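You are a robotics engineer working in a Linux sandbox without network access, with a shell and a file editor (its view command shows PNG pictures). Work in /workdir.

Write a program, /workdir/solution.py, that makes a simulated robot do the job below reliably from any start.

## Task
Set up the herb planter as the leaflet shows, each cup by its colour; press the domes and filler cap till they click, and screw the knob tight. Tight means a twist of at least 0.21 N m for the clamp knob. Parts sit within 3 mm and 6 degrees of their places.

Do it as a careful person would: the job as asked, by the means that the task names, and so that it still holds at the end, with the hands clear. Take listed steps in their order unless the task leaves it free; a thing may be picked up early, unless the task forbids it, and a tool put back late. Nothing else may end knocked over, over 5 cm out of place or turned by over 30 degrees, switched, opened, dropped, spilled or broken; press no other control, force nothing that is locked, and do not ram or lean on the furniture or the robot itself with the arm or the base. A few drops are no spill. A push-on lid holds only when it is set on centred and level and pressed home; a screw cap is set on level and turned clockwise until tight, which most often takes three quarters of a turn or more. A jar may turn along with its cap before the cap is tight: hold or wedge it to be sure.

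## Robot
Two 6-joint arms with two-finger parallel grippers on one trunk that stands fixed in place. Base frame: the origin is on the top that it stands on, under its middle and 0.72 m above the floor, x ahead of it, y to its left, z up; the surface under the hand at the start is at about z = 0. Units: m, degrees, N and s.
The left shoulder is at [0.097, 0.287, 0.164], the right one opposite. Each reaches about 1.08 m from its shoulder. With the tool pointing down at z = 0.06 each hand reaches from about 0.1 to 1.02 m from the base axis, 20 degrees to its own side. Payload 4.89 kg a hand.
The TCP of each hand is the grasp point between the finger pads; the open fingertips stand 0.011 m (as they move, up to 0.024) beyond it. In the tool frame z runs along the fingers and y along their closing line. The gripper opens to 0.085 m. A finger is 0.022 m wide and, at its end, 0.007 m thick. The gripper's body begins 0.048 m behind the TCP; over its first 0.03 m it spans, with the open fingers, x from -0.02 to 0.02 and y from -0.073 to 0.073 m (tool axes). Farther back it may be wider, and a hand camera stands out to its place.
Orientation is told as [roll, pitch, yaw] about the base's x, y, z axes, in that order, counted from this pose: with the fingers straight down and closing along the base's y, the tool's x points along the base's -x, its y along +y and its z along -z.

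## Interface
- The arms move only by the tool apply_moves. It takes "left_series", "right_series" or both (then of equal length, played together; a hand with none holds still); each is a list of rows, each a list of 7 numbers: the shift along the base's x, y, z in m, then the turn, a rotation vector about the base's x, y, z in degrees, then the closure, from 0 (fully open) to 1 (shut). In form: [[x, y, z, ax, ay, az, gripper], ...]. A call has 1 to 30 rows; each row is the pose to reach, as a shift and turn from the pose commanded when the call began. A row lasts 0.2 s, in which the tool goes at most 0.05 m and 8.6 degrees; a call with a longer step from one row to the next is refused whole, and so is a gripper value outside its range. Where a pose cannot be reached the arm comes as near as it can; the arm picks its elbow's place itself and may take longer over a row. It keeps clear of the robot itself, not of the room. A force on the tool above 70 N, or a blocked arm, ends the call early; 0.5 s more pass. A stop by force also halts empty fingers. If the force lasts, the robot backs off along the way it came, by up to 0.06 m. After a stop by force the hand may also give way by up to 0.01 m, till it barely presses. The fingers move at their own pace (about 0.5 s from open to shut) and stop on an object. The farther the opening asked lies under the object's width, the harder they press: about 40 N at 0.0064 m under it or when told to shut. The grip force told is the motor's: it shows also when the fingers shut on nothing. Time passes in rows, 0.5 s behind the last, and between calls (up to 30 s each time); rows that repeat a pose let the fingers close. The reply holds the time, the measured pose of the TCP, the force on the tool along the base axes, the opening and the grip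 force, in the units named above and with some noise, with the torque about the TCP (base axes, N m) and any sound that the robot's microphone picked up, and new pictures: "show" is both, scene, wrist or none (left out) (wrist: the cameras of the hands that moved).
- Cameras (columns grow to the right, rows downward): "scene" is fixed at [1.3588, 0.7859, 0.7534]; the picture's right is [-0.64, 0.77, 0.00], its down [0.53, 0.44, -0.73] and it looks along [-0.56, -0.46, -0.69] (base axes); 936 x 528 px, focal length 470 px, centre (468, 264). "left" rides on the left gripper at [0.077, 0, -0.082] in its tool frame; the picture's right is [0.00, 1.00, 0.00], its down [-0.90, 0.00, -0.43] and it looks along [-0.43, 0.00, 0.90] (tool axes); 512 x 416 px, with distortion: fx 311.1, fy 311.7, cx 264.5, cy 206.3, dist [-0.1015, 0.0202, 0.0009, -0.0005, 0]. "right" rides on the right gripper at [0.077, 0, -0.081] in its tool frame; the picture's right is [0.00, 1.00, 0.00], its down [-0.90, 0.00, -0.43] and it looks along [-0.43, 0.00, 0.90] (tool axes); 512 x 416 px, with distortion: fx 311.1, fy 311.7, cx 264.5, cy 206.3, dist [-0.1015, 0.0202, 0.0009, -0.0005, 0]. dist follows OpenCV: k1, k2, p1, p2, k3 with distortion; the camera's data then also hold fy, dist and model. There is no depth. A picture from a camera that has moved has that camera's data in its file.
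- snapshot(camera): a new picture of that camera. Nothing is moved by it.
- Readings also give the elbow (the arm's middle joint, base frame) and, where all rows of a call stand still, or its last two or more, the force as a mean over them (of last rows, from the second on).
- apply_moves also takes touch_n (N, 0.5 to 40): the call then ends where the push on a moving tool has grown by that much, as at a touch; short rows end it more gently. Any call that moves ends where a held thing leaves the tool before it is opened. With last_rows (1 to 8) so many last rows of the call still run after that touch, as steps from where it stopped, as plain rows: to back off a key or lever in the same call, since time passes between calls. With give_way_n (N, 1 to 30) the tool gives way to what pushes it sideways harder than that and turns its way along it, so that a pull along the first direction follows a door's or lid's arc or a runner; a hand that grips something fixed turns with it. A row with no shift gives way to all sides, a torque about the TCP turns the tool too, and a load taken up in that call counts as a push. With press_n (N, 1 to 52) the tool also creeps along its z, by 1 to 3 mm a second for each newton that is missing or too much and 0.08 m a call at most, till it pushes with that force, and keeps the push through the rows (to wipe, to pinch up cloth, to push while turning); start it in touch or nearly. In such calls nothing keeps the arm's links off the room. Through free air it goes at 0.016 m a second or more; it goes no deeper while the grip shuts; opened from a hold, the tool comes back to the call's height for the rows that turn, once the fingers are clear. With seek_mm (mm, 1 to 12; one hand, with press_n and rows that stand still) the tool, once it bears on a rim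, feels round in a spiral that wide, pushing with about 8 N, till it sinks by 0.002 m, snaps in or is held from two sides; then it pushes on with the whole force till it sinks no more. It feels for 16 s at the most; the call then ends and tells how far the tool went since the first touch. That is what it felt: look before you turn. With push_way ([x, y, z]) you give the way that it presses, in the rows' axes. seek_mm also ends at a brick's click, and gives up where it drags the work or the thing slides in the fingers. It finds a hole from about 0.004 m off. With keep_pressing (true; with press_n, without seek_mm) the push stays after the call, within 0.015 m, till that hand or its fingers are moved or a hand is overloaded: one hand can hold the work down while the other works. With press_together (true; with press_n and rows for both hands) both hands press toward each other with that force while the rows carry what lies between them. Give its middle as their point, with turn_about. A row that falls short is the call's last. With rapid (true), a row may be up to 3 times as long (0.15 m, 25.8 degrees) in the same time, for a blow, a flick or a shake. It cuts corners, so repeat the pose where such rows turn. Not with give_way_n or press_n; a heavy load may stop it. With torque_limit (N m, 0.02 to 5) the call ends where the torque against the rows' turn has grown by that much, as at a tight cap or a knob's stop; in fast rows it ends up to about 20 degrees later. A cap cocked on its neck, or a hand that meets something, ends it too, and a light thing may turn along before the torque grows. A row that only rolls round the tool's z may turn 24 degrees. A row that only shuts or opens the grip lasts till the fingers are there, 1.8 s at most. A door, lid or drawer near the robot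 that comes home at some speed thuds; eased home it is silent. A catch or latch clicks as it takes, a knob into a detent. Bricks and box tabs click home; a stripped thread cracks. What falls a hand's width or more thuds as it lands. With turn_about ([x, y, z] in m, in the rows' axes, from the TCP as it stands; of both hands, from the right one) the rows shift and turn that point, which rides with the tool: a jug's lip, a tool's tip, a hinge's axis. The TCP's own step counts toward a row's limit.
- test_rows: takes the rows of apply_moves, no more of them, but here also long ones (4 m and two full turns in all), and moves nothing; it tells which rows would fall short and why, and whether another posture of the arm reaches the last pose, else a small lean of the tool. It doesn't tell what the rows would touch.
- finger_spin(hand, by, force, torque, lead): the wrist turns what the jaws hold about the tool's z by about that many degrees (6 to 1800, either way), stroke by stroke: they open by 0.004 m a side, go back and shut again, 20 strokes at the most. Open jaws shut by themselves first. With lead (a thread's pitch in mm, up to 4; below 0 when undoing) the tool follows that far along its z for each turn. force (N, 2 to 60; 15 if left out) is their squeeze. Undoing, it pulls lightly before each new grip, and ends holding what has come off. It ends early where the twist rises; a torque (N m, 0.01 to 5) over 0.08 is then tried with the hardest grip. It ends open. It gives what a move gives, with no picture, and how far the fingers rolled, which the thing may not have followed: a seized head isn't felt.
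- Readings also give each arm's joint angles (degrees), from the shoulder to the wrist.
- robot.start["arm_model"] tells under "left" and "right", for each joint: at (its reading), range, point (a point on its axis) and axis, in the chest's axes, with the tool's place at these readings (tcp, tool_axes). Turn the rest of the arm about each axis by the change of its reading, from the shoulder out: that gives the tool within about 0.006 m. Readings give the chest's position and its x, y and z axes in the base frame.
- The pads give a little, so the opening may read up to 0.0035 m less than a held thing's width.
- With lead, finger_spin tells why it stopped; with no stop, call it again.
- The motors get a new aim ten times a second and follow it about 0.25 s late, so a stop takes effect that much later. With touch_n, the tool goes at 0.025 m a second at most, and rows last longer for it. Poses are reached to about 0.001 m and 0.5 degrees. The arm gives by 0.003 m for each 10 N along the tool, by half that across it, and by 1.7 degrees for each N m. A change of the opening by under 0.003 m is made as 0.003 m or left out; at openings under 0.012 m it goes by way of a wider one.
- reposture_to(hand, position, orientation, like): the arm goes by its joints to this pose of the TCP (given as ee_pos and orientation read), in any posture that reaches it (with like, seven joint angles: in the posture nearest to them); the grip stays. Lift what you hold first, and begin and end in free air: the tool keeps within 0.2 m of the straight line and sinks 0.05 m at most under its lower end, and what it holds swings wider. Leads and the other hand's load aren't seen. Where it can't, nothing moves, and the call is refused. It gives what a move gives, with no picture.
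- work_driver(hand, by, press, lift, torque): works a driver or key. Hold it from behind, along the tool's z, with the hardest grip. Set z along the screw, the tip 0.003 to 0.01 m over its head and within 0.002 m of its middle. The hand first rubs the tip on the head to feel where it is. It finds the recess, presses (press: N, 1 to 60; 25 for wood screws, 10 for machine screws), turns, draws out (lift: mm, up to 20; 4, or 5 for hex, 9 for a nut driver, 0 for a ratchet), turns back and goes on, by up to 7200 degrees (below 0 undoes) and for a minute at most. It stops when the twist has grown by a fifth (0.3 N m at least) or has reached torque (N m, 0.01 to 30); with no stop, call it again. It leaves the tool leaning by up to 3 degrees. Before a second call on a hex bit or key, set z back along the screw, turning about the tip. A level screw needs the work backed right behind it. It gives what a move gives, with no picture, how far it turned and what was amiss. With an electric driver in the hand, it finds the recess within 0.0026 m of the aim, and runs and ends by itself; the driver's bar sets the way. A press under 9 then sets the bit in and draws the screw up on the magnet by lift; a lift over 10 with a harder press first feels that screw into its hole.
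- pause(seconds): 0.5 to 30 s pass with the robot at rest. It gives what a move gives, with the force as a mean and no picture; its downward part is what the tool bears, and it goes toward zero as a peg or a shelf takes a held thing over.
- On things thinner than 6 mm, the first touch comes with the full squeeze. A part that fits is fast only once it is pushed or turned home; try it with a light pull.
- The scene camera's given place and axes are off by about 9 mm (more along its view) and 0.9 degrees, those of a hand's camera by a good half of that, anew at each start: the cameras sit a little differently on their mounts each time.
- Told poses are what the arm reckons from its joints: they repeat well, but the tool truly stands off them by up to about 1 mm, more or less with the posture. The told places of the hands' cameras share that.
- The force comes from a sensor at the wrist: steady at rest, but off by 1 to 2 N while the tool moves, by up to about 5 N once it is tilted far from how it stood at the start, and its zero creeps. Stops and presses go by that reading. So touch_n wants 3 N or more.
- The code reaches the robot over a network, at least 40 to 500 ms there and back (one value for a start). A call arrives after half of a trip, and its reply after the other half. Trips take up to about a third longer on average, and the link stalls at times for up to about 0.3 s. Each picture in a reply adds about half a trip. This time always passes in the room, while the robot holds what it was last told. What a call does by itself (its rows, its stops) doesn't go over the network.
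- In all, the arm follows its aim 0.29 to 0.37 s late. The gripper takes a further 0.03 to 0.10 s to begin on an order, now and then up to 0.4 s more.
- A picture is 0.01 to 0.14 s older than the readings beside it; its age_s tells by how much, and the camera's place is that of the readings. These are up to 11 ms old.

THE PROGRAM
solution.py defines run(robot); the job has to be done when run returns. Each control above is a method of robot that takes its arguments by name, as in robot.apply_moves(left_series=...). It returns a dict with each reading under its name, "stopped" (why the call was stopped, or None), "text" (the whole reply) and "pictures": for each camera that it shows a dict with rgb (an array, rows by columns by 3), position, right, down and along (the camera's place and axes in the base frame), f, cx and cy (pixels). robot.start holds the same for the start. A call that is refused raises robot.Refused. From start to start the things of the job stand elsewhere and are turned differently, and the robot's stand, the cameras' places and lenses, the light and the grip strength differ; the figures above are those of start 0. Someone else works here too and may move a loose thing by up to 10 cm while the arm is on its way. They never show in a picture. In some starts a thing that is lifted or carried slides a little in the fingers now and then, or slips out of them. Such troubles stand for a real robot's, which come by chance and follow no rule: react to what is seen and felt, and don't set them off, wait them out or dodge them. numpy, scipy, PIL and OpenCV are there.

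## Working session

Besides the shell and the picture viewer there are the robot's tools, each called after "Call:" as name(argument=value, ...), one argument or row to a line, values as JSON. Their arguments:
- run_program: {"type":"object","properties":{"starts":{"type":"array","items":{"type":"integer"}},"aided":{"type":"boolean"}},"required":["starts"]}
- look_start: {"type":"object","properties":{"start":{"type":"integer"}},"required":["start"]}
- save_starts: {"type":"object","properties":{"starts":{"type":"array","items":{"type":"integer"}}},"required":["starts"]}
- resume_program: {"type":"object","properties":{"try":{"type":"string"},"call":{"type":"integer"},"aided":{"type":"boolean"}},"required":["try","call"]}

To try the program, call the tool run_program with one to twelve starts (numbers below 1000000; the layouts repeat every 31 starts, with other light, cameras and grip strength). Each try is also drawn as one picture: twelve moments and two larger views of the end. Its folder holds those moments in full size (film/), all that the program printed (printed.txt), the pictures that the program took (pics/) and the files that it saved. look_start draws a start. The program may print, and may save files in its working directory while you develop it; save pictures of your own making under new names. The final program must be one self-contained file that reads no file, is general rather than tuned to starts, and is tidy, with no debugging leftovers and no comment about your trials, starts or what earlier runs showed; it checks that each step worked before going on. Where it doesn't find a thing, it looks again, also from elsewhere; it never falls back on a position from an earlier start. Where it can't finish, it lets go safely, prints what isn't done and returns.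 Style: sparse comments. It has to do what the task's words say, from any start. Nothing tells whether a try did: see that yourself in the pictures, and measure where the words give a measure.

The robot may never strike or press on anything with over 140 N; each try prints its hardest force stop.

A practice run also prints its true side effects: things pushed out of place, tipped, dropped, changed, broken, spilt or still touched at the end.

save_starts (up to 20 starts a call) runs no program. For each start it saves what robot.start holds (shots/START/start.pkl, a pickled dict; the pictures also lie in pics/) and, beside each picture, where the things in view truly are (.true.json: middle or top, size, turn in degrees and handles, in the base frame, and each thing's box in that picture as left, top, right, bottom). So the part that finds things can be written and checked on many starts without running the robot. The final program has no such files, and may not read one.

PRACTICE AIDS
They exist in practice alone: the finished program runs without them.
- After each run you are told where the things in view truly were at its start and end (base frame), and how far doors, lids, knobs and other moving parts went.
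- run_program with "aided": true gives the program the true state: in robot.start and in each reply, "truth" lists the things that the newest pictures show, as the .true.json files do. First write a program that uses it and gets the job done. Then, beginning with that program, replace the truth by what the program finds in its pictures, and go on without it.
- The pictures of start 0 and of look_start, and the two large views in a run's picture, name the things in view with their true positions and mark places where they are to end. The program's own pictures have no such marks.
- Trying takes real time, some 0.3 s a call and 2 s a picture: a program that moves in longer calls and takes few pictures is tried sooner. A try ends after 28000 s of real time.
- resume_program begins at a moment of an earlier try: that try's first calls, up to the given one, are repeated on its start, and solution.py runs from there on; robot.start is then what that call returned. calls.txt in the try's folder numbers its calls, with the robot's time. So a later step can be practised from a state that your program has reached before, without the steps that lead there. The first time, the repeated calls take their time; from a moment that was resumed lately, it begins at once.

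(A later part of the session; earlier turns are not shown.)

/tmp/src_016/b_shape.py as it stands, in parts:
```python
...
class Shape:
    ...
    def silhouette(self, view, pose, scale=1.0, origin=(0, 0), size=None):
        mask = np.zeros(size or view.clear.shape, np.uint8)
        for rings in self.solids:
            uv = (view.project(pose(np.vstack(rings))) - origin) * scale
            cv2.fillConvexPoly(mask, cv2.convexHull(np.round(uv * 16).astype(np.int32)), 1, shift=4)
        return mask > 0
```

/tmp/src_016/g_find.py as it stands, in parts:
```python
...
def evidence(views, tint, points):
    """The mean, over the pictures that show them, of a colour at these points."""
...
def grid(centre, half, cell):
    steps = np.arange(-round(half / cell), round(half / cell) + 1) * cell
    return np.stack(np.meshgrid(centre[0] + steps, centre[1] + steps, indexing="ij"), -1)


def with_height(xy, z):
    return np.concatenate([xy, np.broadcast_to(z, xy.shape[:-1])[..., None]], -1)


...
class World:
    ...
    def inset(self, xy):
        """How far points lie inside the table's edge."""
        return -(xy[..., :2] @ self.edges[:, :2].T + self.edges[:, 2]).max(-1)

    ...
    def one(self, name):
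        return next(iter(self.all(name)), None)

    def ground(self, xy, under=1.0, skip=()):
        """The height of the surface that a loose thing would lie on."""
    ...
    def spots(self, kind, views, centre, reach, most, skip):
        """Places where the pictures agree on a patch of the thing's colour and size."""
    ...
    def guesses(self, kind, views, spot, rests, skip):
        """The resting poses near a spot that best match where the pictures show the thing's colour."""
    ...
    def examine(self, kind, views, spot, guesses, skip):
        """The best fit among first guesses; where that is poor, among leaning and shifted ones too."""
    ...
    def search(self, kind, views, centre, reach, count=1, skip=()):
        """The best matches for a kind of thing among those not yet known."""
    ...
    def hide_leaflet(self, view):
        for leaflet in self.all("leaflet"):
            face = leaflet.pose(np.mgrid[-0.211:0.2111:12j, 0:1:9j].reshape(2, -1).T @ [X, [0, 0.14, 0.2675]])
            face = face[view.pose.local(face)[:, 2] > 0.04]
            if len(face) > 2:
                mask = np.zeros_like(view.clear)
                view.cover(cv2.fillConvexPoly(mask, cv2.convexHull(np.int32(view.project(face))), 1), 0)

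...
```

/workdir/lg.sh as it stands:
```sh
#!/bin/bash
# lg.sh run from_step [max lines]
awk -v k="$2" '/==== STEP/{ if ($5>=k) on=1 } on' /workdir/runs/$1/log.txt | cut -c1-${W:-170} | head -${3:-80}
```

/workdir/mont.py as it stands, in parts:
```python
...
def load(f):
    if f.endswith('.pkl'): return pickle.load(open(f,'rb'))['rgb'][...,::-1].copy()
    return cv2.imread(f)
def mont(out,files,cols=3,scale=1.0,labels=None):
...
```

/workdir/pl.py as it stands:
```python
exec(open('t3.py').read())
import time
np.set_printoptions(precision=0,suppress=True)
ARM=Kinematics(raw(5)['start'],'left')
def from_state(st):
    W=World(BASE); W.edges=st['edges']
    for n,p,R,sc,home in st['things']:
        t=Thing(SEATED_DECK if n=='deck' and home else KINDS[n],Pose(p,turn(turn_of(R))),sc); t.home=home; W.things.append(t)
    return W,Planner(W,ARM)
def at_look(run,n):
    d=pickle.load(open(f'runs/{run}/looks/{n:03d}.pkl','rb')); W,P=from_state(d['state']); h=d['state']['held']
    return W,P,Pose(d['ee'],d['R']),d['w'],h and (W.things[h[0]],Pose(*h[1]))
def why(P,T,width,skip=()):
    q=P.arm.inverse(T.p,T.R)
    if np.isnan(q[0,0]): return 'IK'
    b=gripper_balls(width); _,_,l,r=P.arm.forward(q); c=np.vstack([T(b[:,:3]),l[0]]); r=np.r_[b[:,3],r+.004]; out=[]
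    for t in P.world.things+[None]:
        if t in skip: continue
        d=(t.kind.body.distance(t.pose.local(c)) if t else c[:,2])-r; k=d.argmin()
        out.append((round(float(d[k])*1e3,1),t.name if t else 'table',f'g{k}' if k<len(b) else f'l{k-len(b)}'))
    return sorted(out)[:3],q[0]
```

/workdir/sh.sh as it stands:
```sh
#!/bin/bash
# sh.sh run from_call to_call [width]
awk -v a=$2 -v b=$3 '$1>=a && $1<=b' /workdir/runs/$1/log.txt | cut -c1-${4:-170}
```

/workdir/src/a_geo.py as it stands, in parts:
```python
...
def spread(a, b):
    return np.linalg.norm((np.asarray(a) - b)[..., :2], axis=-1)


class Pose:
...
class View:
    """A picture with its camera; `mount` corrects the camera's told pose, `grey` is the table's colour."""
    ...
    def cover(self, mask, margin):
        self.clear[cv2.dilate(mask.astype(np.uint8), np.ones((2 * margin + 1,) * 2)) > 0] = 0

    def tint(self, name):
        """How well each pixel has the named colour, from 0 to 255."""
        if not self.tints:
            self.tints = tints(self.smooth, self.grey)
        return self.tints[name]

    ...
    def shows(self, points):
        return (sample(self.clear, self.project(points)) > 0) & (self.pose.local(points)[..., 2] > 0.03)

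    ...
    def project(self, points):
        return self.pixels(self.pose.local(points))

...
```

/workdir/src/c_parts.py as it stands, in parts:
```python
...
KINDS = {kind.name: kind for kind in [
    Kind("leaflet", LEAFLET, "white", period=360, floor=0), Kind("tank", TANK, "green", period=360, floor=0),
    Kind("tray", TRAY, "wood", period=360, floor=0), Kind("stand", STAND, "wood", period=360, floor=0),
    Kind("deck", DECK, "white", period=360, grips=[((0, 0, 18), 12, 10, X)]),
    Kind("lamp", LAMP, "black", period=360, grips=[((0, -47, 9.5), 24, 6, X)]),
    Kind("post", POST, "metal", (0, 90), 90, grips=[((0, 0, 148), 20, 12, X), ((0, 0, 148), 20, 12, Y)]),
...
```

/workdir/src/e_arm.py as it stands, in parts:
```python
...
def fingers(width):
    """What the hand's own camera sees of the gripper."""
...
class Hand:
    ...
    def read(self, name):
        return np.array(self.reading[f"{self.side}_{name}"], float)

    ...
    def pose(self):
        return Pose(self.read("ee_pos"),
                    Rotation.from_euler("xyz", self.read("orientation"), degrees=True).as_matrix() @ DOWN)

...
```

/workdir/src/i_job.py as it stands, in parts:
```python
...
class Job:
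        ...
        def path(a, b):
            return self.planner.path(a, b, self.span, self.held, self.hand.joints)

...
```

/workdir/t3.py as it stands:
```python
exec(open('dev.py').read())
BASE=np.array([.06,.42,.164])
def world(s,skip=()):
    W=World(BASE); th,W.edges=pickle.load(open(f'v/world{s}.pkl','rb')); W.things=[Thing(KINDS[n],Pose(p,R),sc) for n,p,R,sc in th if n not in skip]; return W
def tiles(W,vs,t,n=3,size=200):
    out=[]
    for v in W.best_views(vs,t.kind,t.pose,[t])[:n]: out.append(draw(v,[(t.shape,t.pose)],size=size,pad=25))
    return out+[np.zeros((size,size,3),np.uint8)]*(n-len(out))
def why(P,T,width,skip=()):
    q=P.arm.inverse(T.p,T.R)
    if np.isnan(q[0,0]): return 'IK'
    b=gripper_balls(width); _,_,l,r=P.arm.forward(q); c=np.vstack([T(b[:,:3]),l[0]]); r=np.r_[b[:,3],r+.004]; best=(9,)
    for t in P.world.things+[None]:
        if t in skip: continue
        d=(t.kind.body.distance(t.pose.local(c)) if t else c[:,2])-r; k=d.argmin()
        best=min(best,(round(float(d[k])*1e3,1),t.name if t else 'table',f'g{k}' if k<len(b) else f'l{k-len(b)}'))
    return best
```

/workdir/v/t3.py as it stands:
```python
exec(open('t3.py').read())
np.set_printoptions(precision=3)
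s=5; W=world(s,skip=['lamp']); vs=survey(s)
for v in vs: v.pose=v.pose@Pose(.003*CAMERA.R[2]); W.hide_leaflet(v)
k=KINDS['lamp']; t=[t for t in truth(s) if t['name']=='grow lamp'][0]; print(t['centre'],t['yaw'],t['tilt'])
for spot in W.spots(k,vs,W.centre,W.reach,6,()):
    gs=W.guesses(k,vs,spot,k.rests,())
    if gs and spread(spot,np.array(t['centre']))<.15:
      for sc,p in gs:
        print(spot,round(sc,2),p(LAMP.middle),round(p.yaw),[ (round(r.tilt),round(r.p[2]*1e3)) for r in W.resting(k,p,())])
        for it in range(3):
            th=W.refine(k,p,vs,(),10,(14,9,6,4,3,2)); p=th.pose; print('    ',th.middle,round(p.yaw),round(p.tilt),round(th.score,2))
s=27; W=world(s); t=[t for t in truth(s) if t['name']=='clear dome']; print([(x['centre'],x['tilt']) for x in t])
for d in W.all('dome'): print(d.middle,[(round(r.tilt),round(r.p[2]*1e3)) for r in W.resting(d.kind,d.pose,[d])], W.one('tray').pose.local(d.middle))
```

View /workdir/runs/017_start124/film.png

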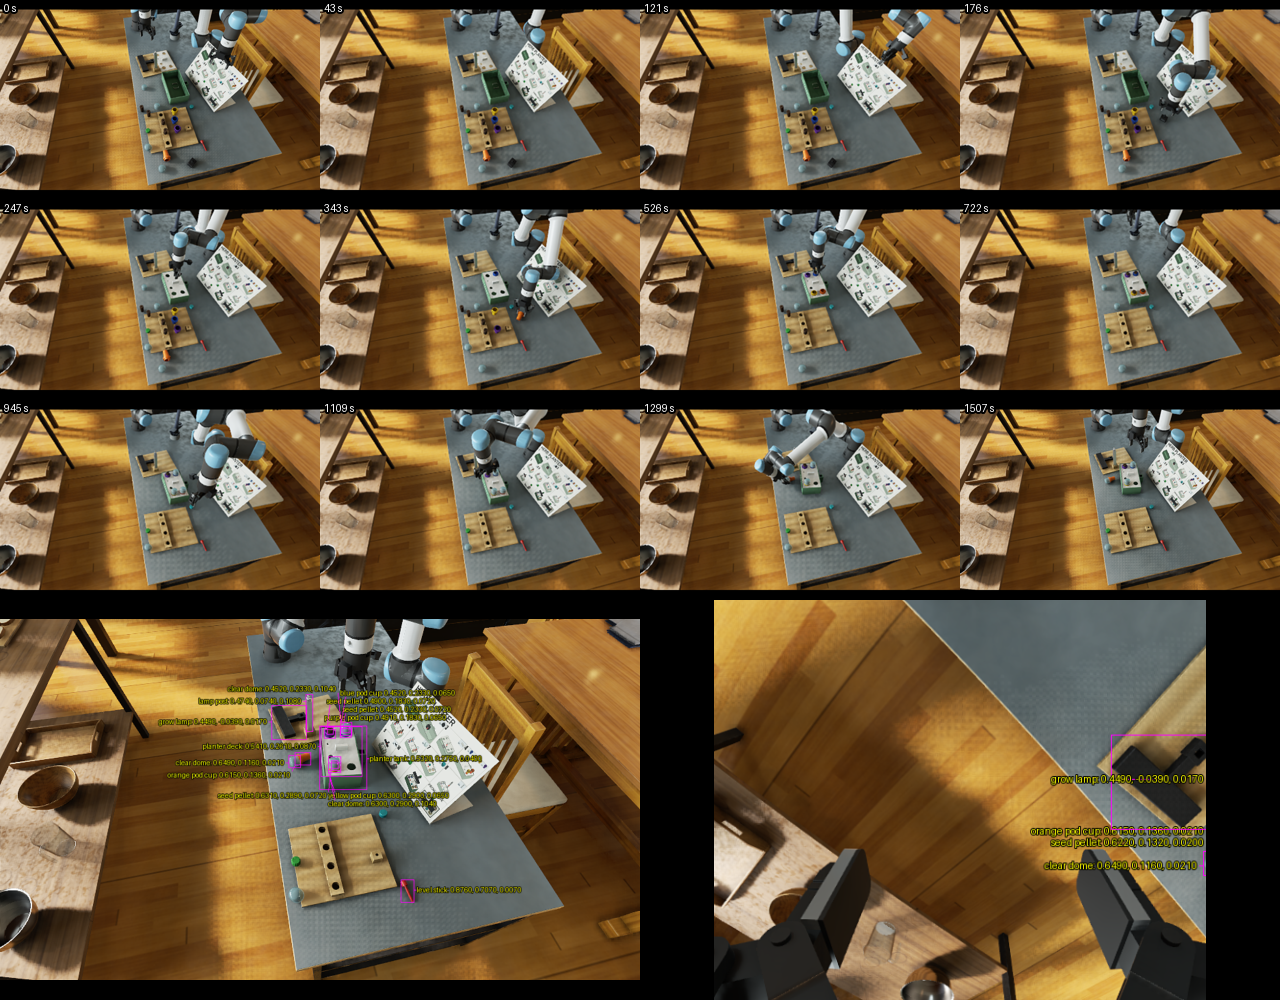

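```bash
cd /workdir && ./sh.sh 017_start124 300 447 140 | grep -v "hold " | head -70; python - <<'EOF'
import pickle,numpy as np
np.set_printoptions(precision=0,suppress=True)
for k in (0,10,11,12,13):
    s=pickle.load(open(f'runs/017_start124/state{k}.pkl','rb'))
    print(k,[(n,(p*1e3).round().tolist(),round(float(sc),2),h) for n,p,R,sc,h in s['things'] if n in('dome','tank')])
EOF
```

```text
329 743s sight dome [ 0.3 -0.1  0. ] tilt 0 score 0.71
331 747s sight dome [ 0.1  0.2 -0. ] tilt 0 score 0.75
334 755s grip dome tilt 0 direct True w 41.6/42.8 [-0.1  0.1  0.1] [-0.6  0.5  1.5] 11.3
337 761s anchor deck [0.8 1.  0.1] -0.06 0.64
337 761s host blue [-0.2 -0.4 -0. ] 0.00 0.63
340 765s anchor deck [-0.1 -0.1  0.1] -0.12 0.55
340 765s host blue [-0.  -0.2 -0. ] 0.00 0.69
342 773s stopped touch
342 773s down dome left 2.1 [0.2 0.1] [-0.2  0.3  1.6] [-0.1  0.   0. ] 15.6
345 776s confirm dome [0.7 0.5 0.8] tilt 0.2 yaw 0.0 0.70
349 785s stopped touch
349 785s top left [0.3 0.5 1.7] [-0.5  0.4  2. ]
350 788s heard: snap
350 788s press 30 left [0.3 0.2 0. ] heard: snap [-7.6  1.  29.2]
351 790s ==== STEP 11 dome cpu 71
353 794s sight dome [ 0.8 -0.   0. ] tilt 0 score 0.62
355 798s sight dome [ 0. -0. -0.] tilt 0 score 0.64
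358 806s grip dome tilt 0 direct True w 40.9/42.8 [ 0.   0.5 -0.4] [-0.5  0.5  1.4] 6.7
361 812s anchor deck [-0.3 -0.7  0.1] 0.16 0.70
361 812s host orange [-0.1 -0.3  0. ] -0.00 0.67
364 816s anchor deck [ 0.  -0.1  0.2] 0.02 0.69
364 816s host orange [ 0.1 -0.1  0. ] -0.00 0.64
367 826s stopped touch
367 826s down dome left 2.6 [0.3 0. ] [-0.1  0.4  2.1] [-0. -0.  0.] 9.2
370 829s confirm dome [ 0.9 -0.1  0.6] tilt 0.1 yaw -0.0 0.65
374 838s stopped touch
374 838s top left [ 0.3 -0.3  1.4] [-0.3  0.5  2. ]
375 840s heard: snap
375 840s press 30 left [ 0.7 -0.  -0.2] heard: snap [-7.6 -0.6 30.9]
376 842s ==== STEP 12 dome cpu 73
379 850s sight dome [ 1.4 -0.2 -0. ] tilt 0 score 0.74
381 854s sight dome [-0.1 -0.2 -0. ] tilt 0 score 0.75
384 862s grip dome tilt 45 direct False w 40.9/42.8 [ 0.7 -0.5  0.7] [-0.4  0.4 -1.2] 7.5
385 863s resting [5]
387 868s MISHAP advance Mishap the dome has swung in the fingers
388 872s resting [5]
392 879s stopped touch
392 879s aside dome [709.9 630.    0. ] tilt 0 tool 26 [-0.3  0.3  3.9]
396 886s track dome 0.22 [(array([ 5.9,  9.7, -3.9]), 0, 0.66)]
396 886s sight dome [ 5.9  9.7 -3.9] tilt 0 score 0.66
398 890s sight dome [-0.  -0.2  0. ] tilt 0 score 0.74
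401 898s grip dome tilt 0 direct True w 40.9/42.8 [-0.1 -0.4  0.6] [-0.3  0.8  1.9] 7.1
404 904s anchor deck [-0.1  0.1  0.2] 0.00 0.80
404 904s host yellow [-0.1  0.1 -0. ] -0.00 0.68
407 909s anchor deck [-0.2  0.1  0.3] 0.00 0.75
407 909s host yellow [-0.1 -0.1 -0. ] -0.00 0.62
409 917s stopped touch
409 917s down dome left 1.0 [ 0.1 -0.3] [-0.2  0.5  2.4] [-0.1 -0.   0. ] 9.7
412 921s confirm dome [ 0.1 -0.4  0.3] tilt 0.1 yaw -0.0 0.64
416 929s stopped touch
416 929s top left [-0.1  0.5  1.4] [0.2 0.  2.5]
417 932s heard: snap
417 932s press 30 left [0.3 0.6 0. ] heard: snap [-6.2 -0.5 29.9]
418 934s ==== STEP 13 dome cpu 77
0 [('tank', [595.0, 335.0, 0.0], 0.84, False), ('dome', [1126.0, 563.0, 0.0], 0.72, False), ('dome', [710.0, 135.0, -0.0], 0.7, False), ('dome', [800.0, 313.0, -0.0], 0.7, False), ('dome', [430.0, 180.0, 14.0], 0.32, False)]
10 [('tank', [596.0, 335.0, 0.0], 0.84, False), ('dome', [1126.0, 563.0, 0.0], 0.72, False), ('dome', [710.0, 135.0, -0.0], 0.7, False), ('dome', [800.0, 313.0, -0.0], 0.7, False), ('dome', [430.0, 180.0, 14.0], 0.32, False)]
11 [('tank', [596.0, 336.0, 0.0], 0.84, False), ('dome', [1126.0, 563.0, 0.0], 0.73, False), ('dome', [512.0, 294.0, 86.0], 0.62, True), ('dome', [800.0, 312.0, -0.0], 0.66, False)]
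12 [('tank', [596.0, 335.0, 0.0], 0.84, False), ('dome', [1126.0, 563.0, 0.0], 0.73, False), ('dome', [512.0, 293.0, 86.0], 0.62, True), ('dome', [635.0, 420.0, 86.0], 0.65, True)]
13 [('tank', [540.0, 261.0, 0.0], 0.84, False), ('dome', [629.0, 289.0, 86.0], 0.4, True), ('dome', [451.0, 233.0, 86.0], 0.62, True), ('dome', [591.0, 340.0, 86.0], 0.65, True), ('dome', [734.0, 356.0, 19.0], 0.41, False)]
```

```bash
cd /workdir && ls runs/017_start124/film; sed -n 416,450p runs/017_start124/calls.txt | tr '\n' ';' | cut -c1-1200; python - <<'EOF'
import cv2,glob,numpy as np
fs=sorted(glob.glob('runs/017_start124/film/*'))
ims=[cv2.imread(f) for f in fs]
print([i.shape for i in ims][:2])
sel=[ims[i][40:460,330:760] for i in (7,8,9)]
cv2.imwrite('v/m.png',np.hstack(sel))
EOF
```

```text
00_0s.png
01_43s.png
02_121s.png
03_176s.png
04_247s.png
05_343s.png
06_526s.png
07_722s.png
08_945s.png
09_1109s.png
10_1299s.png
11_1507s.png
416 929.4 s apply_moves;417 932.1 s apply_moves;418 934.2 s apply_moves;419 937.3 s apply_moves;420 937.8 s snapshot;421 941.1 s apply_moves;422 941.5 s snapshot;423 945.0 s apply_moves;424 945.5 s snapshot;425 950.4 s apply_moves;426 950.9 s snapshot;427 954.0 s apply_moves;428 954.5 s snapshot;429 957.4 s apply_moves;430 957.8 s snapshot;431 961.5 s apply_moves;432 962.0 s snapshot;433 965.1 s apply_moves;434 965.6 s snapshot;435 969.5 s apply_moves;436 969.9 s snapshot;437 974.1 s apply_moves;438 974.5 s snapshot;439 977.8 s apply_moves;440 978.2 s snapshot;441 981.7 s apply_moves;442 982.1 s snapshot;443 985.3 s apply_moves;444 985.7 s snapshot;445 989.2 s apply_moves;446 989.6 s snapshot;447 999.4 s apply_moves;448 999.9 s snapshot;449 1004.9 s apply_moves;450 1005.3 s snapshot;
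[(400, 640, 3), (400, 640, 3)]
```

View /workdir/v/m.png

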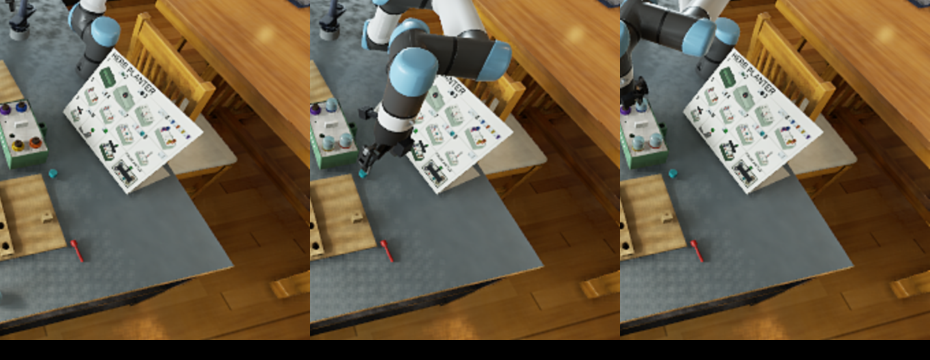

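```bash
cd /workdir && cat > fm.py <<'EOF'
# fm.py run frames x0 y0 x1 y1 zoom
import cv2,glob,sys,numpy as np
fs=sorted(glob.glob(f'runs/{sys.argv[1]}/film/*')); x0,y0,x1,y1=map(int,sys.argv[3:7]); z=float(sys.argv[7])
cv2.imwrite('v/m.png',np.hstack([cv2.resize(cv2.imread(fs[int(i)])[y0:y1,x0:x1],None,fx=z,fy=z,interpolation=cv2.INTER_CUBIC) for i in sys.argv[2].split(',')]))
EOF
python fm.py 017_start124 0,7,8,9,10 245 70 415 380 1.7; cat lk.py
```

```text
exec(open('dev.py').read())
def load_look(run,n):
    d=pickle.load(open(f'runs/{run}/looks/{n:03d}.pkl','rb')); s=d['state']
    v=View(d['pic'],Pose(*s['mount']),s['grey']); T=Pose(d['ee'],d['R']); v.cover(fingers(d['w']).silhouette(v,T),4)
    W=World(np.array([.06,.42,.164])); W.edges=s['edges']
    for nm,p,R,sc,home in s['things']:
        t=Thing(SEATED_DECK if nm=='deck' and home else KINDS[nm],Pose(p,R),sc); t.home=home; W.things.append(t)
    held=None
    if s['held']: held=(W.things[s['held'][0]],Pose(*s['held'][1])); held[0].pose=T@held[1]
    return v,W,T,held
def looks(run): return sorted(int(os.path.basename(f)[:-4]) for f in glob.glob(f'runs/{run}/looks/*.pkl'))
if __name__=='__main__':
    ims=[];lab=[]; zoom=float(sys.argv[1]); cols=int(sys.argv[2])
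    for a in sys.argv[3:]:
        run,ns,*names=a.split(':')
        for n in ns.split(','):
            n=min(looks(run),key=lambda k:abs(k-int(n))); v,W,T,held=load_look(run,n)
            items=[(t.shape,t.pose) for t in W.things if (t.name in names[0].split(',') if names else True) and v.shows(t.pose(t.shape.outline)).mean()>.05]
            ims.append(draw(v,items,zoom=zoom,crop=False)); lab.append(f'{run[-7:]} {n}')
    mont('v/m.png',ims,cols,1,lab)
```

View /workdir/v/m.png

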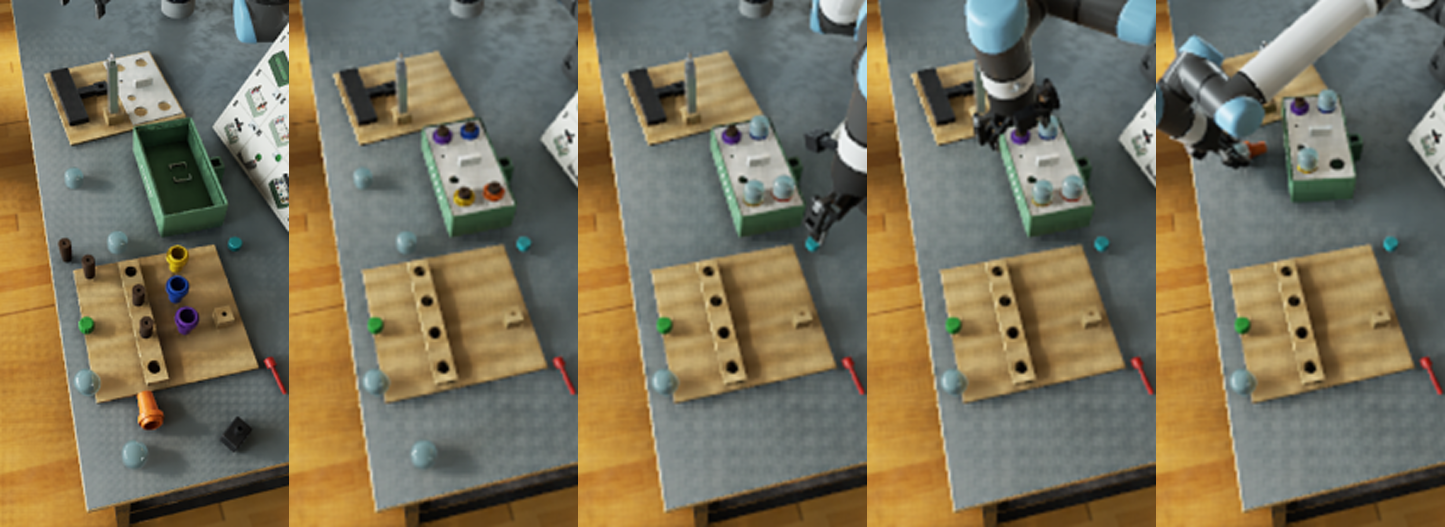

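```bash
cd /workdir && cat > sv2.py <<'EOF'
exec(open('pl.py').read())
def views_of(run,lo,hi,state='state0'):
    st=pickle.load(open(f'runs/{run}/{state}.pkl','rb')); out=[]
    W,P=from_state(st)
    for f in sorted(glob.glob(f'runs/{run}/looks/*.pkl')):
        n=int(os.path.basename(f)[:-4])
        if lo<=n<=hi:
            d=pickle.load(open(f,'rb')); v=View(d['pic'],Pose(*st['mount']),st['grey']); v.cover(fingers(d['w']).silhouette(v,Pose(d['ee'],d['R'])),4); W.hide_leaflet(v); v.n=n; out.append(v)
    return W,P,out
def crops(vs,p,half=45,size=180,tint=None):
    ims=[];lab=[]
    for v in vs:
        if v.shows(np.array([p]))[0]:
            u=v.project(np.array(p)); im=v.rgb[...,::-1] if not tint else cv2.cvtColor(v.tint(tint),cv2.COLOR_GRAY2BGR)
            ims.append(cv2.resize(cv2.getRectSubPix(np.ascontiguousarray(im),(2*half,2*half),tuple(map(float,u))),(size,size),interpolation=cv2.INTER_CUBIC)); lab.append(str(v.n))
    return ims,lab
EOF
cat > v/t41.py <<'EOF'
exec(open('sv2.py').read())
W,P,vs=views_of('017_start124',0,30)
W.things=[t for t in W.things if not(t.name=='dome' and t.score<.4)]
K=KINDS['dome']
sp=W.spots(K,vs,W.centre,W.reach,12,())
for s in sp:
    g=W.guesses(K,vs,s,K.rests,())
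    print(s*1e3,[round(float(x[0]),2) for x in g[:2]], (lambda t:(t.middle*1e3,round(t.pose.tilt),round(float(t.score),2)))(W.examine(K,vs,s,g,())) if g else '')
tr=W.one('tray'); p=tr.pose([0.12,-0.14,0.02]); print(tr.pose.p,tr.pose.yaw,p)
a,l=crops(vs,p); b,_=crops(vs,p,tint='glass')
mont('v/m.png',a+b,len(a),1,l+l)
EOF
python v/t41.py
```

```text
[800. 308.  18.] [] 
[1136.  564.   18.] [] 
[708. 128.  18.] [] 
[ 520. -124.   18.] [0.22, 0.22] (array([ 512., -117.,   18.]), 0, 0.29)
[ 468. -172.   18.] [0.25, 0.24] (array([ 462., -172.,   18.]), 0, 0.27)
[436. 180.  32.] [0.22, 0.21] (array([430., 180.,  32.]), 0, 0.32)
[364. 156.  32.] [0.22, 0.21] (array([349., 152.,  32.]), 0, 0.18)
[312.  96.  32.] [0.23, 0.2] (array([295.,  84.,  32.]), 0, 0.25)
[300.  20.  32.] [0.24, 0.21] (array([300.,  15.,  32.]), 0, 0.29)
[640.  -8.  18.] [0.21, 0.21] (array([639.,   5.,  18.]), 0, 0.12)
[368.  32.  32.] [0.22, 0.22] (array([376.,  39.,  32.]), 0, 0.2)
[848. 200.  18.] [0.19, 0.19] (array([848., 210.,  18.]), 0, 0.17)
[1. 0. 0.] 44.921210432720294 [1. 0. 0.]
```

View /workdir/v/m.png

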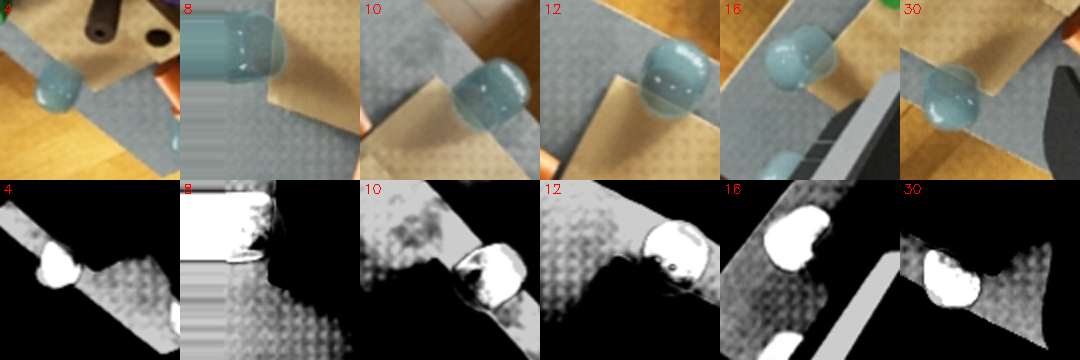

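```bash
cd /workdir && cat > v/t42.py <<'EOF'
exec(open('sv2.py').read())
np.set_printoptions(precision=3)
W,P,vs=views_of('017_start124',0,30)
W.things=[t for t in W.things if not(t.name=='dome' and t.score<.4)]
K=KINDS['dome']; tr=W.one('tray'); p=tr.pose([0.11,-0.16,0.02]); print(p,W.inset(p))
cell=.004; xy=grid(W.centre,W.reach,cell); pts=with_height(xy,W.ground(xy)+.018)
e=evidence(vs,'glass',pts); blur=43/4/4
d=ndimage.gaussian_filter(e,blur)-.8*ndimage.gaussian_filter(e,3*blur)
sp=W.spots(K,vs,W.centre,W.reach,60,())
for i,s in enumerate(sp):
    if spread(s,p)<.06: print(i,s)
ims=[cv2.cvtColor(np.uint8(np.clip(a,0,1)*255),cv2.COLOR_GRAY2BGR) for a in (e,d*3)]
for im in ims: im[np.abs(W.inset(xy))<.002]=(0,0,255)
cv2.imwrite('v/m.png',cv2.resize(np.hstack(ims),None,fx=2,fy=2))
s=tr.pose([0.11,-0.16,0.02]); g=W.guesses(K,vs,s,K.rests,()); t=W.examine(K,vs,s,g,()); print([x[0] for x in g],t.middle,t.pose.tilt,t.score)
EOF
python v/t42.py
```

```text
[1.082 0.437 0.02 ] -0.04045394337417141
[np.float64(0.37237002977291556), np.float64(0.3263599474476279), np.float64(0.30532806528367), np.float64(0.27819643504438174)] [1.075 0.428 0.023] 12.120678347964345 0.7690604969133888
```

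View /workdir/v/m.png

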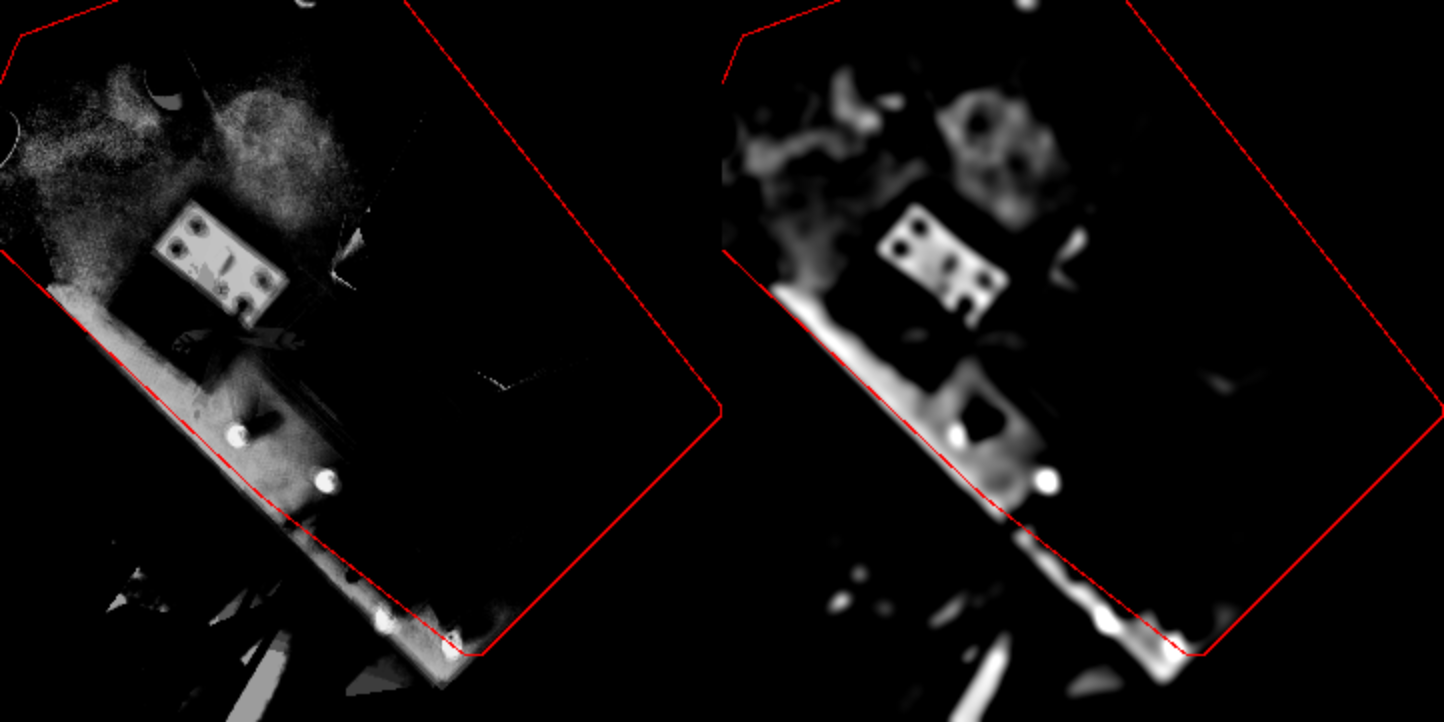

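```bash
cd /workdir && python lk.py 0.9 3 017_start124:465,467,509,515,517,525:deck,dome,purple,orange; grep -n '"table"' src/*.py | cut -c1-120
```

```text
src/a_geo.py:182:    maps["table"] = band(strength, -1, 0.035, 0.02) * band(light, -0.55, 0.35, 0.2)
src/g_find.py:95:        labels, _ = ndimage.label(ndimage.binary_opening(evidence(views, "table", with_height(xy, 0)) >
```

View /workdir/v/m.png

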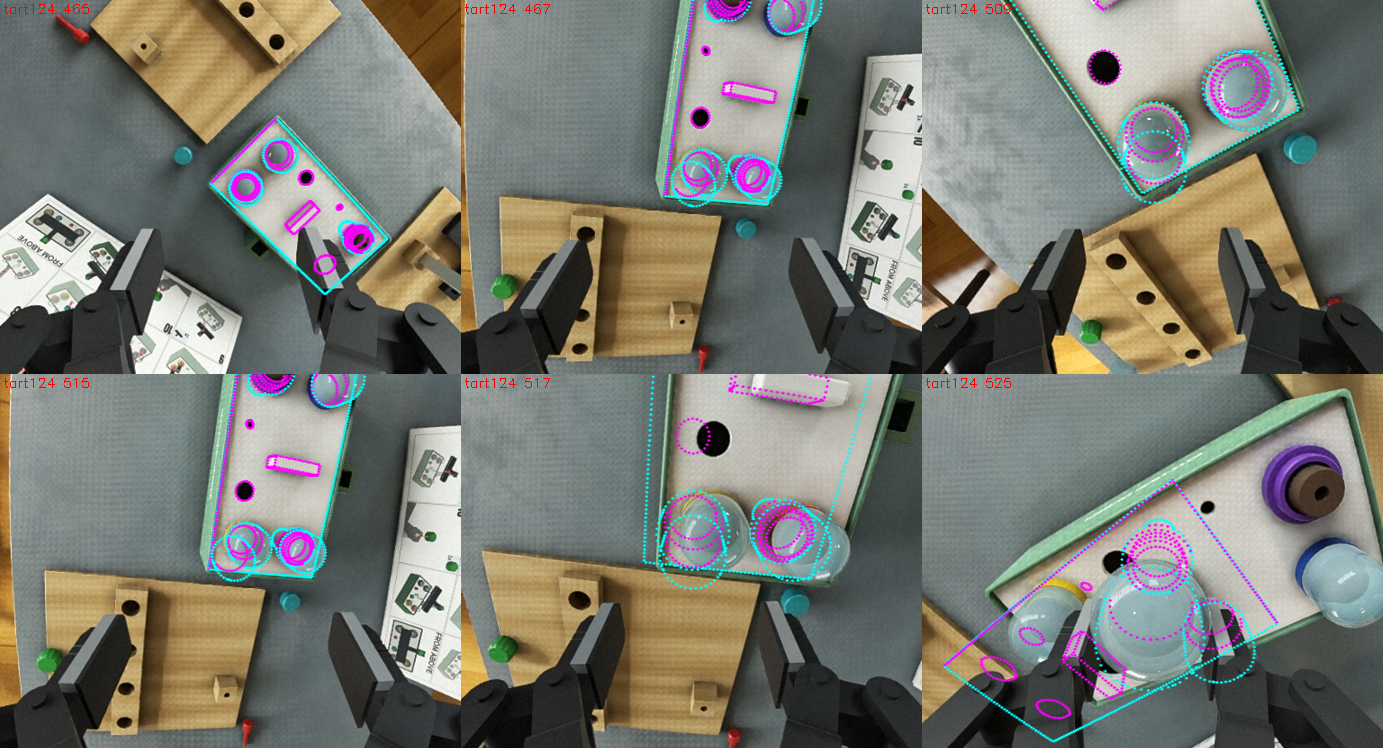

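```bash
cd /workdir && W=140 ./lg.sh 017_start126 14 400 | grep -v "hold " | grep -v sight | head -36; python - <<'EOF'
import glob,re,collections,numpy as np
S=collections.defaultdict(list)
for f in glob.glob('runs/017_*/log.txt'):
    if '124' in f: continue
    for l in open(f):
        m=re.search(r' sight (\w+) .* score ([\d.]+)',l)
        if m: S[m[1]].append(float(m[2]))
for k,v in S.items(): print(k,len(v),np.round(np.sort(v)[:5],2),np.median(v))
EOF
```

```text
370 719s ==== STEP 14 stick cpu 56
377 735s grip stick tilt 3 direct False w 18.1/17.4 [-0.4 -0.2  0.3] [1.5 0.  1.1] 29.9
378 737s resting [152]
382 747s stopped touch
382 747s aside stick [768.1 329.8   3.6] tilt 84 tool 14 [ 0.  -0.4  0.1]
391 768s grip stick tilt 24 direct False w 17.7/17.4 [0.  0.  0.1] [1.1 1.  0.6] 29.7
392 770s resting [152]
396 777s stopped touch
396 777s aside stick [768.1 329.8   3.6] tilt 84 tool 24 [-0.4 -0.6  0.2]
405 797s grip stick tilt 24 direct False w 18.1/17.4 [ 0.4 -0.5  0.4] [0.8 1.2 0.6] 29.8
406 799s resting [152]
410 806s stopped touch
410 806s aside stick [768.1 329.8   3.6] tilt 84 tool 24 [ 0.7 -0.2  0.2]
419 826s grip stick tilt 24 direct False w 18.1/17.4 [0.2 0.1 0.5] [0.6 0.5 0.8] 30.1
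420 828s resting [152]
424 835s stopped touch
424 835s aside stick [768.1 329.8   3.6] tilt 84 tool 24 [0.3 0.2 0.7]
433 856s grip stick tilt 24 direct False w 17.7/17.4 [-0.6  0.1  0.5] [0.8 1.1 1.4] 29.6
434 858s resting [152]
438 865s stopped touch
438 865s aside stick [768.1 329.8   3.6] tilt 84 tool 24 [ 0.2 -0.1 -0. ]
447 885s grip stick tilt 24 direct False w 17.3/17.4 [0.  0.3 0. ] [1.3 0.4 0.4] 30.2
448 887s resting [152]
452 894s stopped touch
452 894s aside stick [768.1 329.8   3.6] tilt 84 tool 24 [0.3 0.1 0.3]
461 914s grip stick tilt 24 direct False w 17.3/17.4 [-0.5  0.8  0.1] [0.8 0.2 0.3] 30.0
462 916s resting [152]
466 923s stopped touch
466 923s aside stick [768.1 329.8   3.6] tilt 84 tool 24 [0.3 0.3 0.3]
475 944s grip stick tilt 24 direct False w 17.3/17.4 [-0.7  0.   0.2] [0.3 0.7 0.5] 29.6
476 946s resting [152]
480 953s stopped touch
480 953s aside stick [768.1 329.8   3.6] tilt 84 tool 24 [0.7 0.2 0.2]
490 975s grip stick tilt 24 direct False w 17.7/17.4 [ 0.1 -0.2  0.7] [1.2 1.  0.2] 29.9
491 976s resting [152]
495 983s stopped touch
pump 31 [0.43 0.5  0.5  0.52 0.55] 0.66
deck 22 [0.85 0.86 0.86 0.86 0.87] 0.89
blue 24 [0.78 0.78 0.8  0.81 0.81] 0.86
orange 29 [0.58 0.58 0.6  0.62 0.71] 0.83
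yellow 28 [0.53 0.54 0.63 0.68 0.69] 0.815
purple 22 [0.78 0.79 0.81 0.82 0.82] 0.855
pellet 88 [0.73 0.73 0.73 0.74 0.74] 0.82
dome 117 [0.44 0.45 0.5  0.51 0.53] 0.7
stick 58 [0.8  0.83 0.83 0.84 0.84] 0.86
cap 38 [0.64 0.65 0.73 0.74 0.78] 0.83
knob 38 [0.59 0.64 0.64 0.68 0.68] 0.77
post 20 [0.72 0.72 0.72 0.73 0.73] 0.78
lamp 20 [0.33 0.61 0.68 0.7  0.71] 0.745
```

```bash
cd /workdir && ./sh.sh 017_start125 56 215 130 | grep -v "stopped touch" | head -60
```

```text
56 117s sight deck [-0.1 -0.1  0.1] tilt 0 score 0.91
60 125s grip deck tilt 0 direct True w 11.9/12.0 [-0.1 -0.3  0.3] [-0.4  0.   0.1] 31.3
64 134s hold deck [ 0.2 -0.  -0.3] -0.6 0.68 [ 0.2  0.  -0.4] -0.7 0.69
64 134s anchor tank [-2.4  3.2  0. ] 0.05 0.75
67 138s hold deck [0.2 0.1 0. ] 0.1 0.74 [ 0.2  0.2 -0. ] 0.2 0.74
67 138s anchor tank [ 0.8 -1.   0. ] -0.01 0.88
69 140s down deck left 9.0 [0.1 0.3] [-0.4  0.1 -1.7] [-0.  -0.1  0. ] 30.4
75 148s down deck left 8.8 [1.3 0.8] [-0.3  0.3  2.7] [-0.2  0.4 -0. ] 30.8
81 156s down deck left 9.0 [-1.1  1. ] [ 0.3 -0.2 -1.9] [ 0.  0. -0.] 30.7
85 162s down deck left 8.1 [ 0.2 -1.5] [ 0.3  0.6 -1.8] [-0.1  0.  -0. ] 30.9
88 166s down deck left 9.0 [0.7 1.3] [ 0.2  0.  -0.6] [ 0. -0. -0.] 30.8
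92 171s down deck left 8.8 [-0.9 -1.1] [ 0.1  0.  -1.2] [ 0.1 -0.   0. ] 30.7
96 177s down deck left 6.5 [ 3.5 -0.6] [ 0.3  0.  -1.3] [ 0.  -0.1 -0. ] 30.9
102 185s down deck left 8.9 [-1.9  0.7] [ 0.1  0.1 -1.7] [-0.   0.1 -0. ] 31.2
107 191s down deck left 7.9 [ 1.5 -1.8] [ 0.7  0.5 -1.2] [-0.1  0.1 -0. ] 31.0
111 197s down deck left 9.0 [-0.8  2.5] [ 0.5 -0.6 -1.9] [0.1 0.  0. ] 31.0
114 201s down deck left 8.8 [-0.5 -2.7] [ 0.1  0.3 -0.6] [-0.1  0.1 -0.1] 30.9
120 209s down deck left 8.9 [1.6 1.6] [ 0.5  0.1 -0.6] [ 0. -0.  0.] 31.1
126 217s down deck left 9.0 [-2.9 -1.3] [-0.3  0.8  0.1] [-0.3  0.1 -0.1] 30.2
127 218s MISHAP advance Mishap the deck doesn't go in
130 222s hold deck [ 0.2  0.  -0.3] -0.6 0.70 [ 0.2  0.  -0.3] -0.7 0.70
130 222s anchor tank [ 0.2 -0.2  0. ] -0.04 0.81
133 226s hold deck [-0.4  0.1 -0.1] 0.0 0.75 [-0.4  0.1 -0.1] 0.1 0.75
133 226s anchor tank [-0.4  0.5 -0. ] -0.01 0.49
136 230s down deck left 9.1 [0.2 0. ] [ 0.4  0.5 -1.2] [-0. -0. -0.] 31.1
139 234s down deck left 9.1 [1.3 0.3] [ 0.6  0.4 -1. ] [-0.  -0.1  0. ] 31.5
145 242s down deck left 9.0 [-0.1  0.9] [-0.2 -0.6 -0.4] [ 0.2 -0.1  0. ] 30.7
148 246s down deck left 9.0 [ 0.3 -1. ] [ 0.3  0.4 -1.6] [-0.   0.1  0. ] 31.0
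151 250s down deck left 9.1 [0.9 1.1] [0.3 0.2 0. ] [-0.1  0.1  0. ] 30.9
154 255s down deck left 8.4 [-1.  -0.4] [0.1 0.1 1.1] [0.  0.3 0. ] 30.7
160 263s down deck left 9.3 [1.8 0.3] [ 0.3  0.4 -1. ] [ 0.  -0.2  0. ] 30.6
165 269s down deck left 8.4 [-2.   0.6] [ 0.2  0.  -1. ] [ 0.1 -0.  -0. ] 30.5
168 274s down deck left 8.9 [ 1.6 -2. ] [-0.4  0.7 -2.2] [-0.1 -0.1 -0. ] 30.8
173 280s down deck left 9.2 [-0.6  2.5] [ 0.9  0.7 -0.8] [-0.1 -0.   0. ] 30.8
176 284s down deck left 9.2 [ 0.2 -2.5] [ 0.8  0.7 -0.5] [-0.2  0.1 -0. ] 30.7
180 290s down deck left 9.4 [1.7 1.7] [ 0.4  0.5 -1.3] [-0.1 -0.1 -0. ] 31.4
184 295s down deck left 9.2 [-2.2 -1.1] [ 0.  -0.1  0.4] [-0.1  0.1 -0. ] 30.6
185 296s MISHAP advance Mishap the deck doesn't go in
188 301s hold deck [-0.1  0.1  0.2] -0.5 0.72 [-0.2  0.   0.4] -0.7 0.72
188 301s anchor tank [ 0.7 -0.6  0.1] 0.02 0.85
191 304s hold deck [ 0.1 -0.1 -0.5] -0.2 0.75 [ 0.1 -0.1 -0.7] -0.1 0.76
191 304s anchor tank [-0.3  0.5 -0. ] 0.32 0.41
194 309s down deck left 5.4 [ 0.7 -0.3] [0.2 0.6 0.2] [-0.  -0.2  0. ] 30.8
197 313s down deck left 7.0 [ 1.6 -0.2] [ 0.4 -0.5 -1.5] [ 0.1 -0.  -0. ] 31.4
203 321s down deck left 8.8 [-0.9  0.6] [ 0.3  0.  -0.8] [-0.   0.2  0. ] 30.7
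209 330s down deck left 2.0 [ 0.5 -1.8] [ 0.1  0.  -1.4] [ 0. -0.  0.] 30.6
212 333s confirm deck [ 0.1 -1.7  1.1] tilt 0.1 yaw -0.1 0.87
212 333s ==== STEP 2 blue cpu 32
214 336s sight blue [-0.4  0.4  0. ] tilt 0 score 0.86
```

```bash
cd /workdir && grep -h "down deck" runs/01[3-7]_*/log.txt | awk '{print $6}' | tr '\n' ' '; echo; ./sh.sh 017_start133 55 140 130 | grep -v "stopped touch" | head -30; python lk.py 1.4 2 017_start125:64,67,133,191:deck,tank
```

```text
0.7 0.9 1.1 1.1 1.3 1.1 0.9 1.0 0.8 1.1 1.6 0.9 0.3 0.2 0.2 0.2 0.3 0.3 0.7 9.0 8.8 9.0 8.1 9.0 8.8 6.5 8.9 7.9 9.0 8.8 8.9 9.0 9.1 9.1 9.0 9.0 9.1 8.4 9.3 8.4 8.9 9.2 9.2 9.4 9.2 5.4 7.0 8.8 2.0 0.8 -0.0 0.1 -0.3 0.4 8.8 8.5 8.5 8.4 0.4 0.5 7.7 7.4 8.7 7.9 7.2 8.4 8.2 8.2 8.0 8.4 8.4 7.4 6.9 0.2 -0.7 0.8 
55 134s sight deck [-0.1  0.1 -0.2] tilt 1 score 0.90
58 142s grip deck tilt 1 direct True w 12.0/12.0 [-1.   0.3  0.1] [-0.8  0.   0.6] 41.7
61 150s hold deck [ 0.6  0.2 -0.1] -0.5 0.63 [0.6 0.4 0. ] -0.7 0.64
61 150s anchor tank [-0.2 -0.6  0. ] -0.01 0.90
64 155s hold deck [-0.4  0.1 -0.3] -0.1 0.66 [-0.4  0.1 -0.3] -0.0 0.66
64 155s anchor tank [-0.2  0.2  0. ] -0.00 0.90
69 163s down deck left 7.7 [-0.2 -0.6] [-0.4  0.1 -1.6] [-0.  -0.1  0. ] 41.5
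72 168s down deck left 7.4 [ 1.5 -0.4] [ 0.2  0.1 -0.9] [-0.  0.  0.] 42.5
77 176s down deck left 8.7 [-1.   0.6] [-0.5 -0.2 -1.1] [ 0.  -0.1 -0. ] 41.9
80 181s down deck left 7.9 [ 0.5 -1.2] [ 0.   0.7 -1.7] [-0.1 -0.   0. ] 41.9
86 191s down deck left 7.2 [1.2 1.7] [-0.7 -0.4  0.2] [ 0.2 -0.1  0.1] 41.7
92 200s down deck left 8.4 [-0.7 -1.3] [-0.3  0.7 -0.4] [-0.1 -0.1  0. ] 41.9
98 209s down deck left 8.2 [ 2.7 -0.9] [-1.   0.4  0.3] [-0.1 -0.1  0. ] 41.9
101 215s down deck left 8.2 [-2.1  1.3] [-0.9  1.   0.7] [-0.2 -0.  -0. ] 42.2
107 224s down deck left 8.0 [ 1.1 -1.7] [-0.7 -0.2 -1.4] [ 0.  -0.1  0. ] 42.0
110 229s down deck left 8.4 [-0.6  2.2] [-0.2  0.1 -1.1] [ 0. -0.  0.] 41.5
116 239s down deck left 8.4 [-1.2 -2.9] [-0.3  0.2 -0.2] [ 0.  -0.2  0. ] 42.1
121 247s down deck left 7.4 [1.4 2.4] [-1.   0.6 -0.5] [-0.1 -0.3  0. ] 41.4
124 252s down deck left 6.9 [-2.7 -1.2] [-0.9  0.4  0. ] [-0.2 -0.   0. ] 41.4
125 254s MISHAP advance Mishap the deck doesn't go in
128 259s hold deck [0.4 0.1 0.1] -0.0 0.64 [0.3 0.3 0.5] -0.2 0.66
128 259s anchor tank [-0.5  0.2  0.1] 0.20 0.90
131 263s hold deck [-0.2  0.1 -0.1] 0.0 0.66 [-0.2  0.1 -0.1] 0.0 0.66
131 263s anchor tank [-0.3  0.3 -0. ] 0.02 0.90
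136 273s down deck left 0.2 [0.2 0.2] [-0.4  0.6  1.5] [ 0.1 -0.1  0. ] 42.0
139 276s confirm deck [ 0.1  0.5 -0.3] tilt 0.1 yaw 0.1 0.86
139 276s ==== STEP 2 blue cpu 32
```

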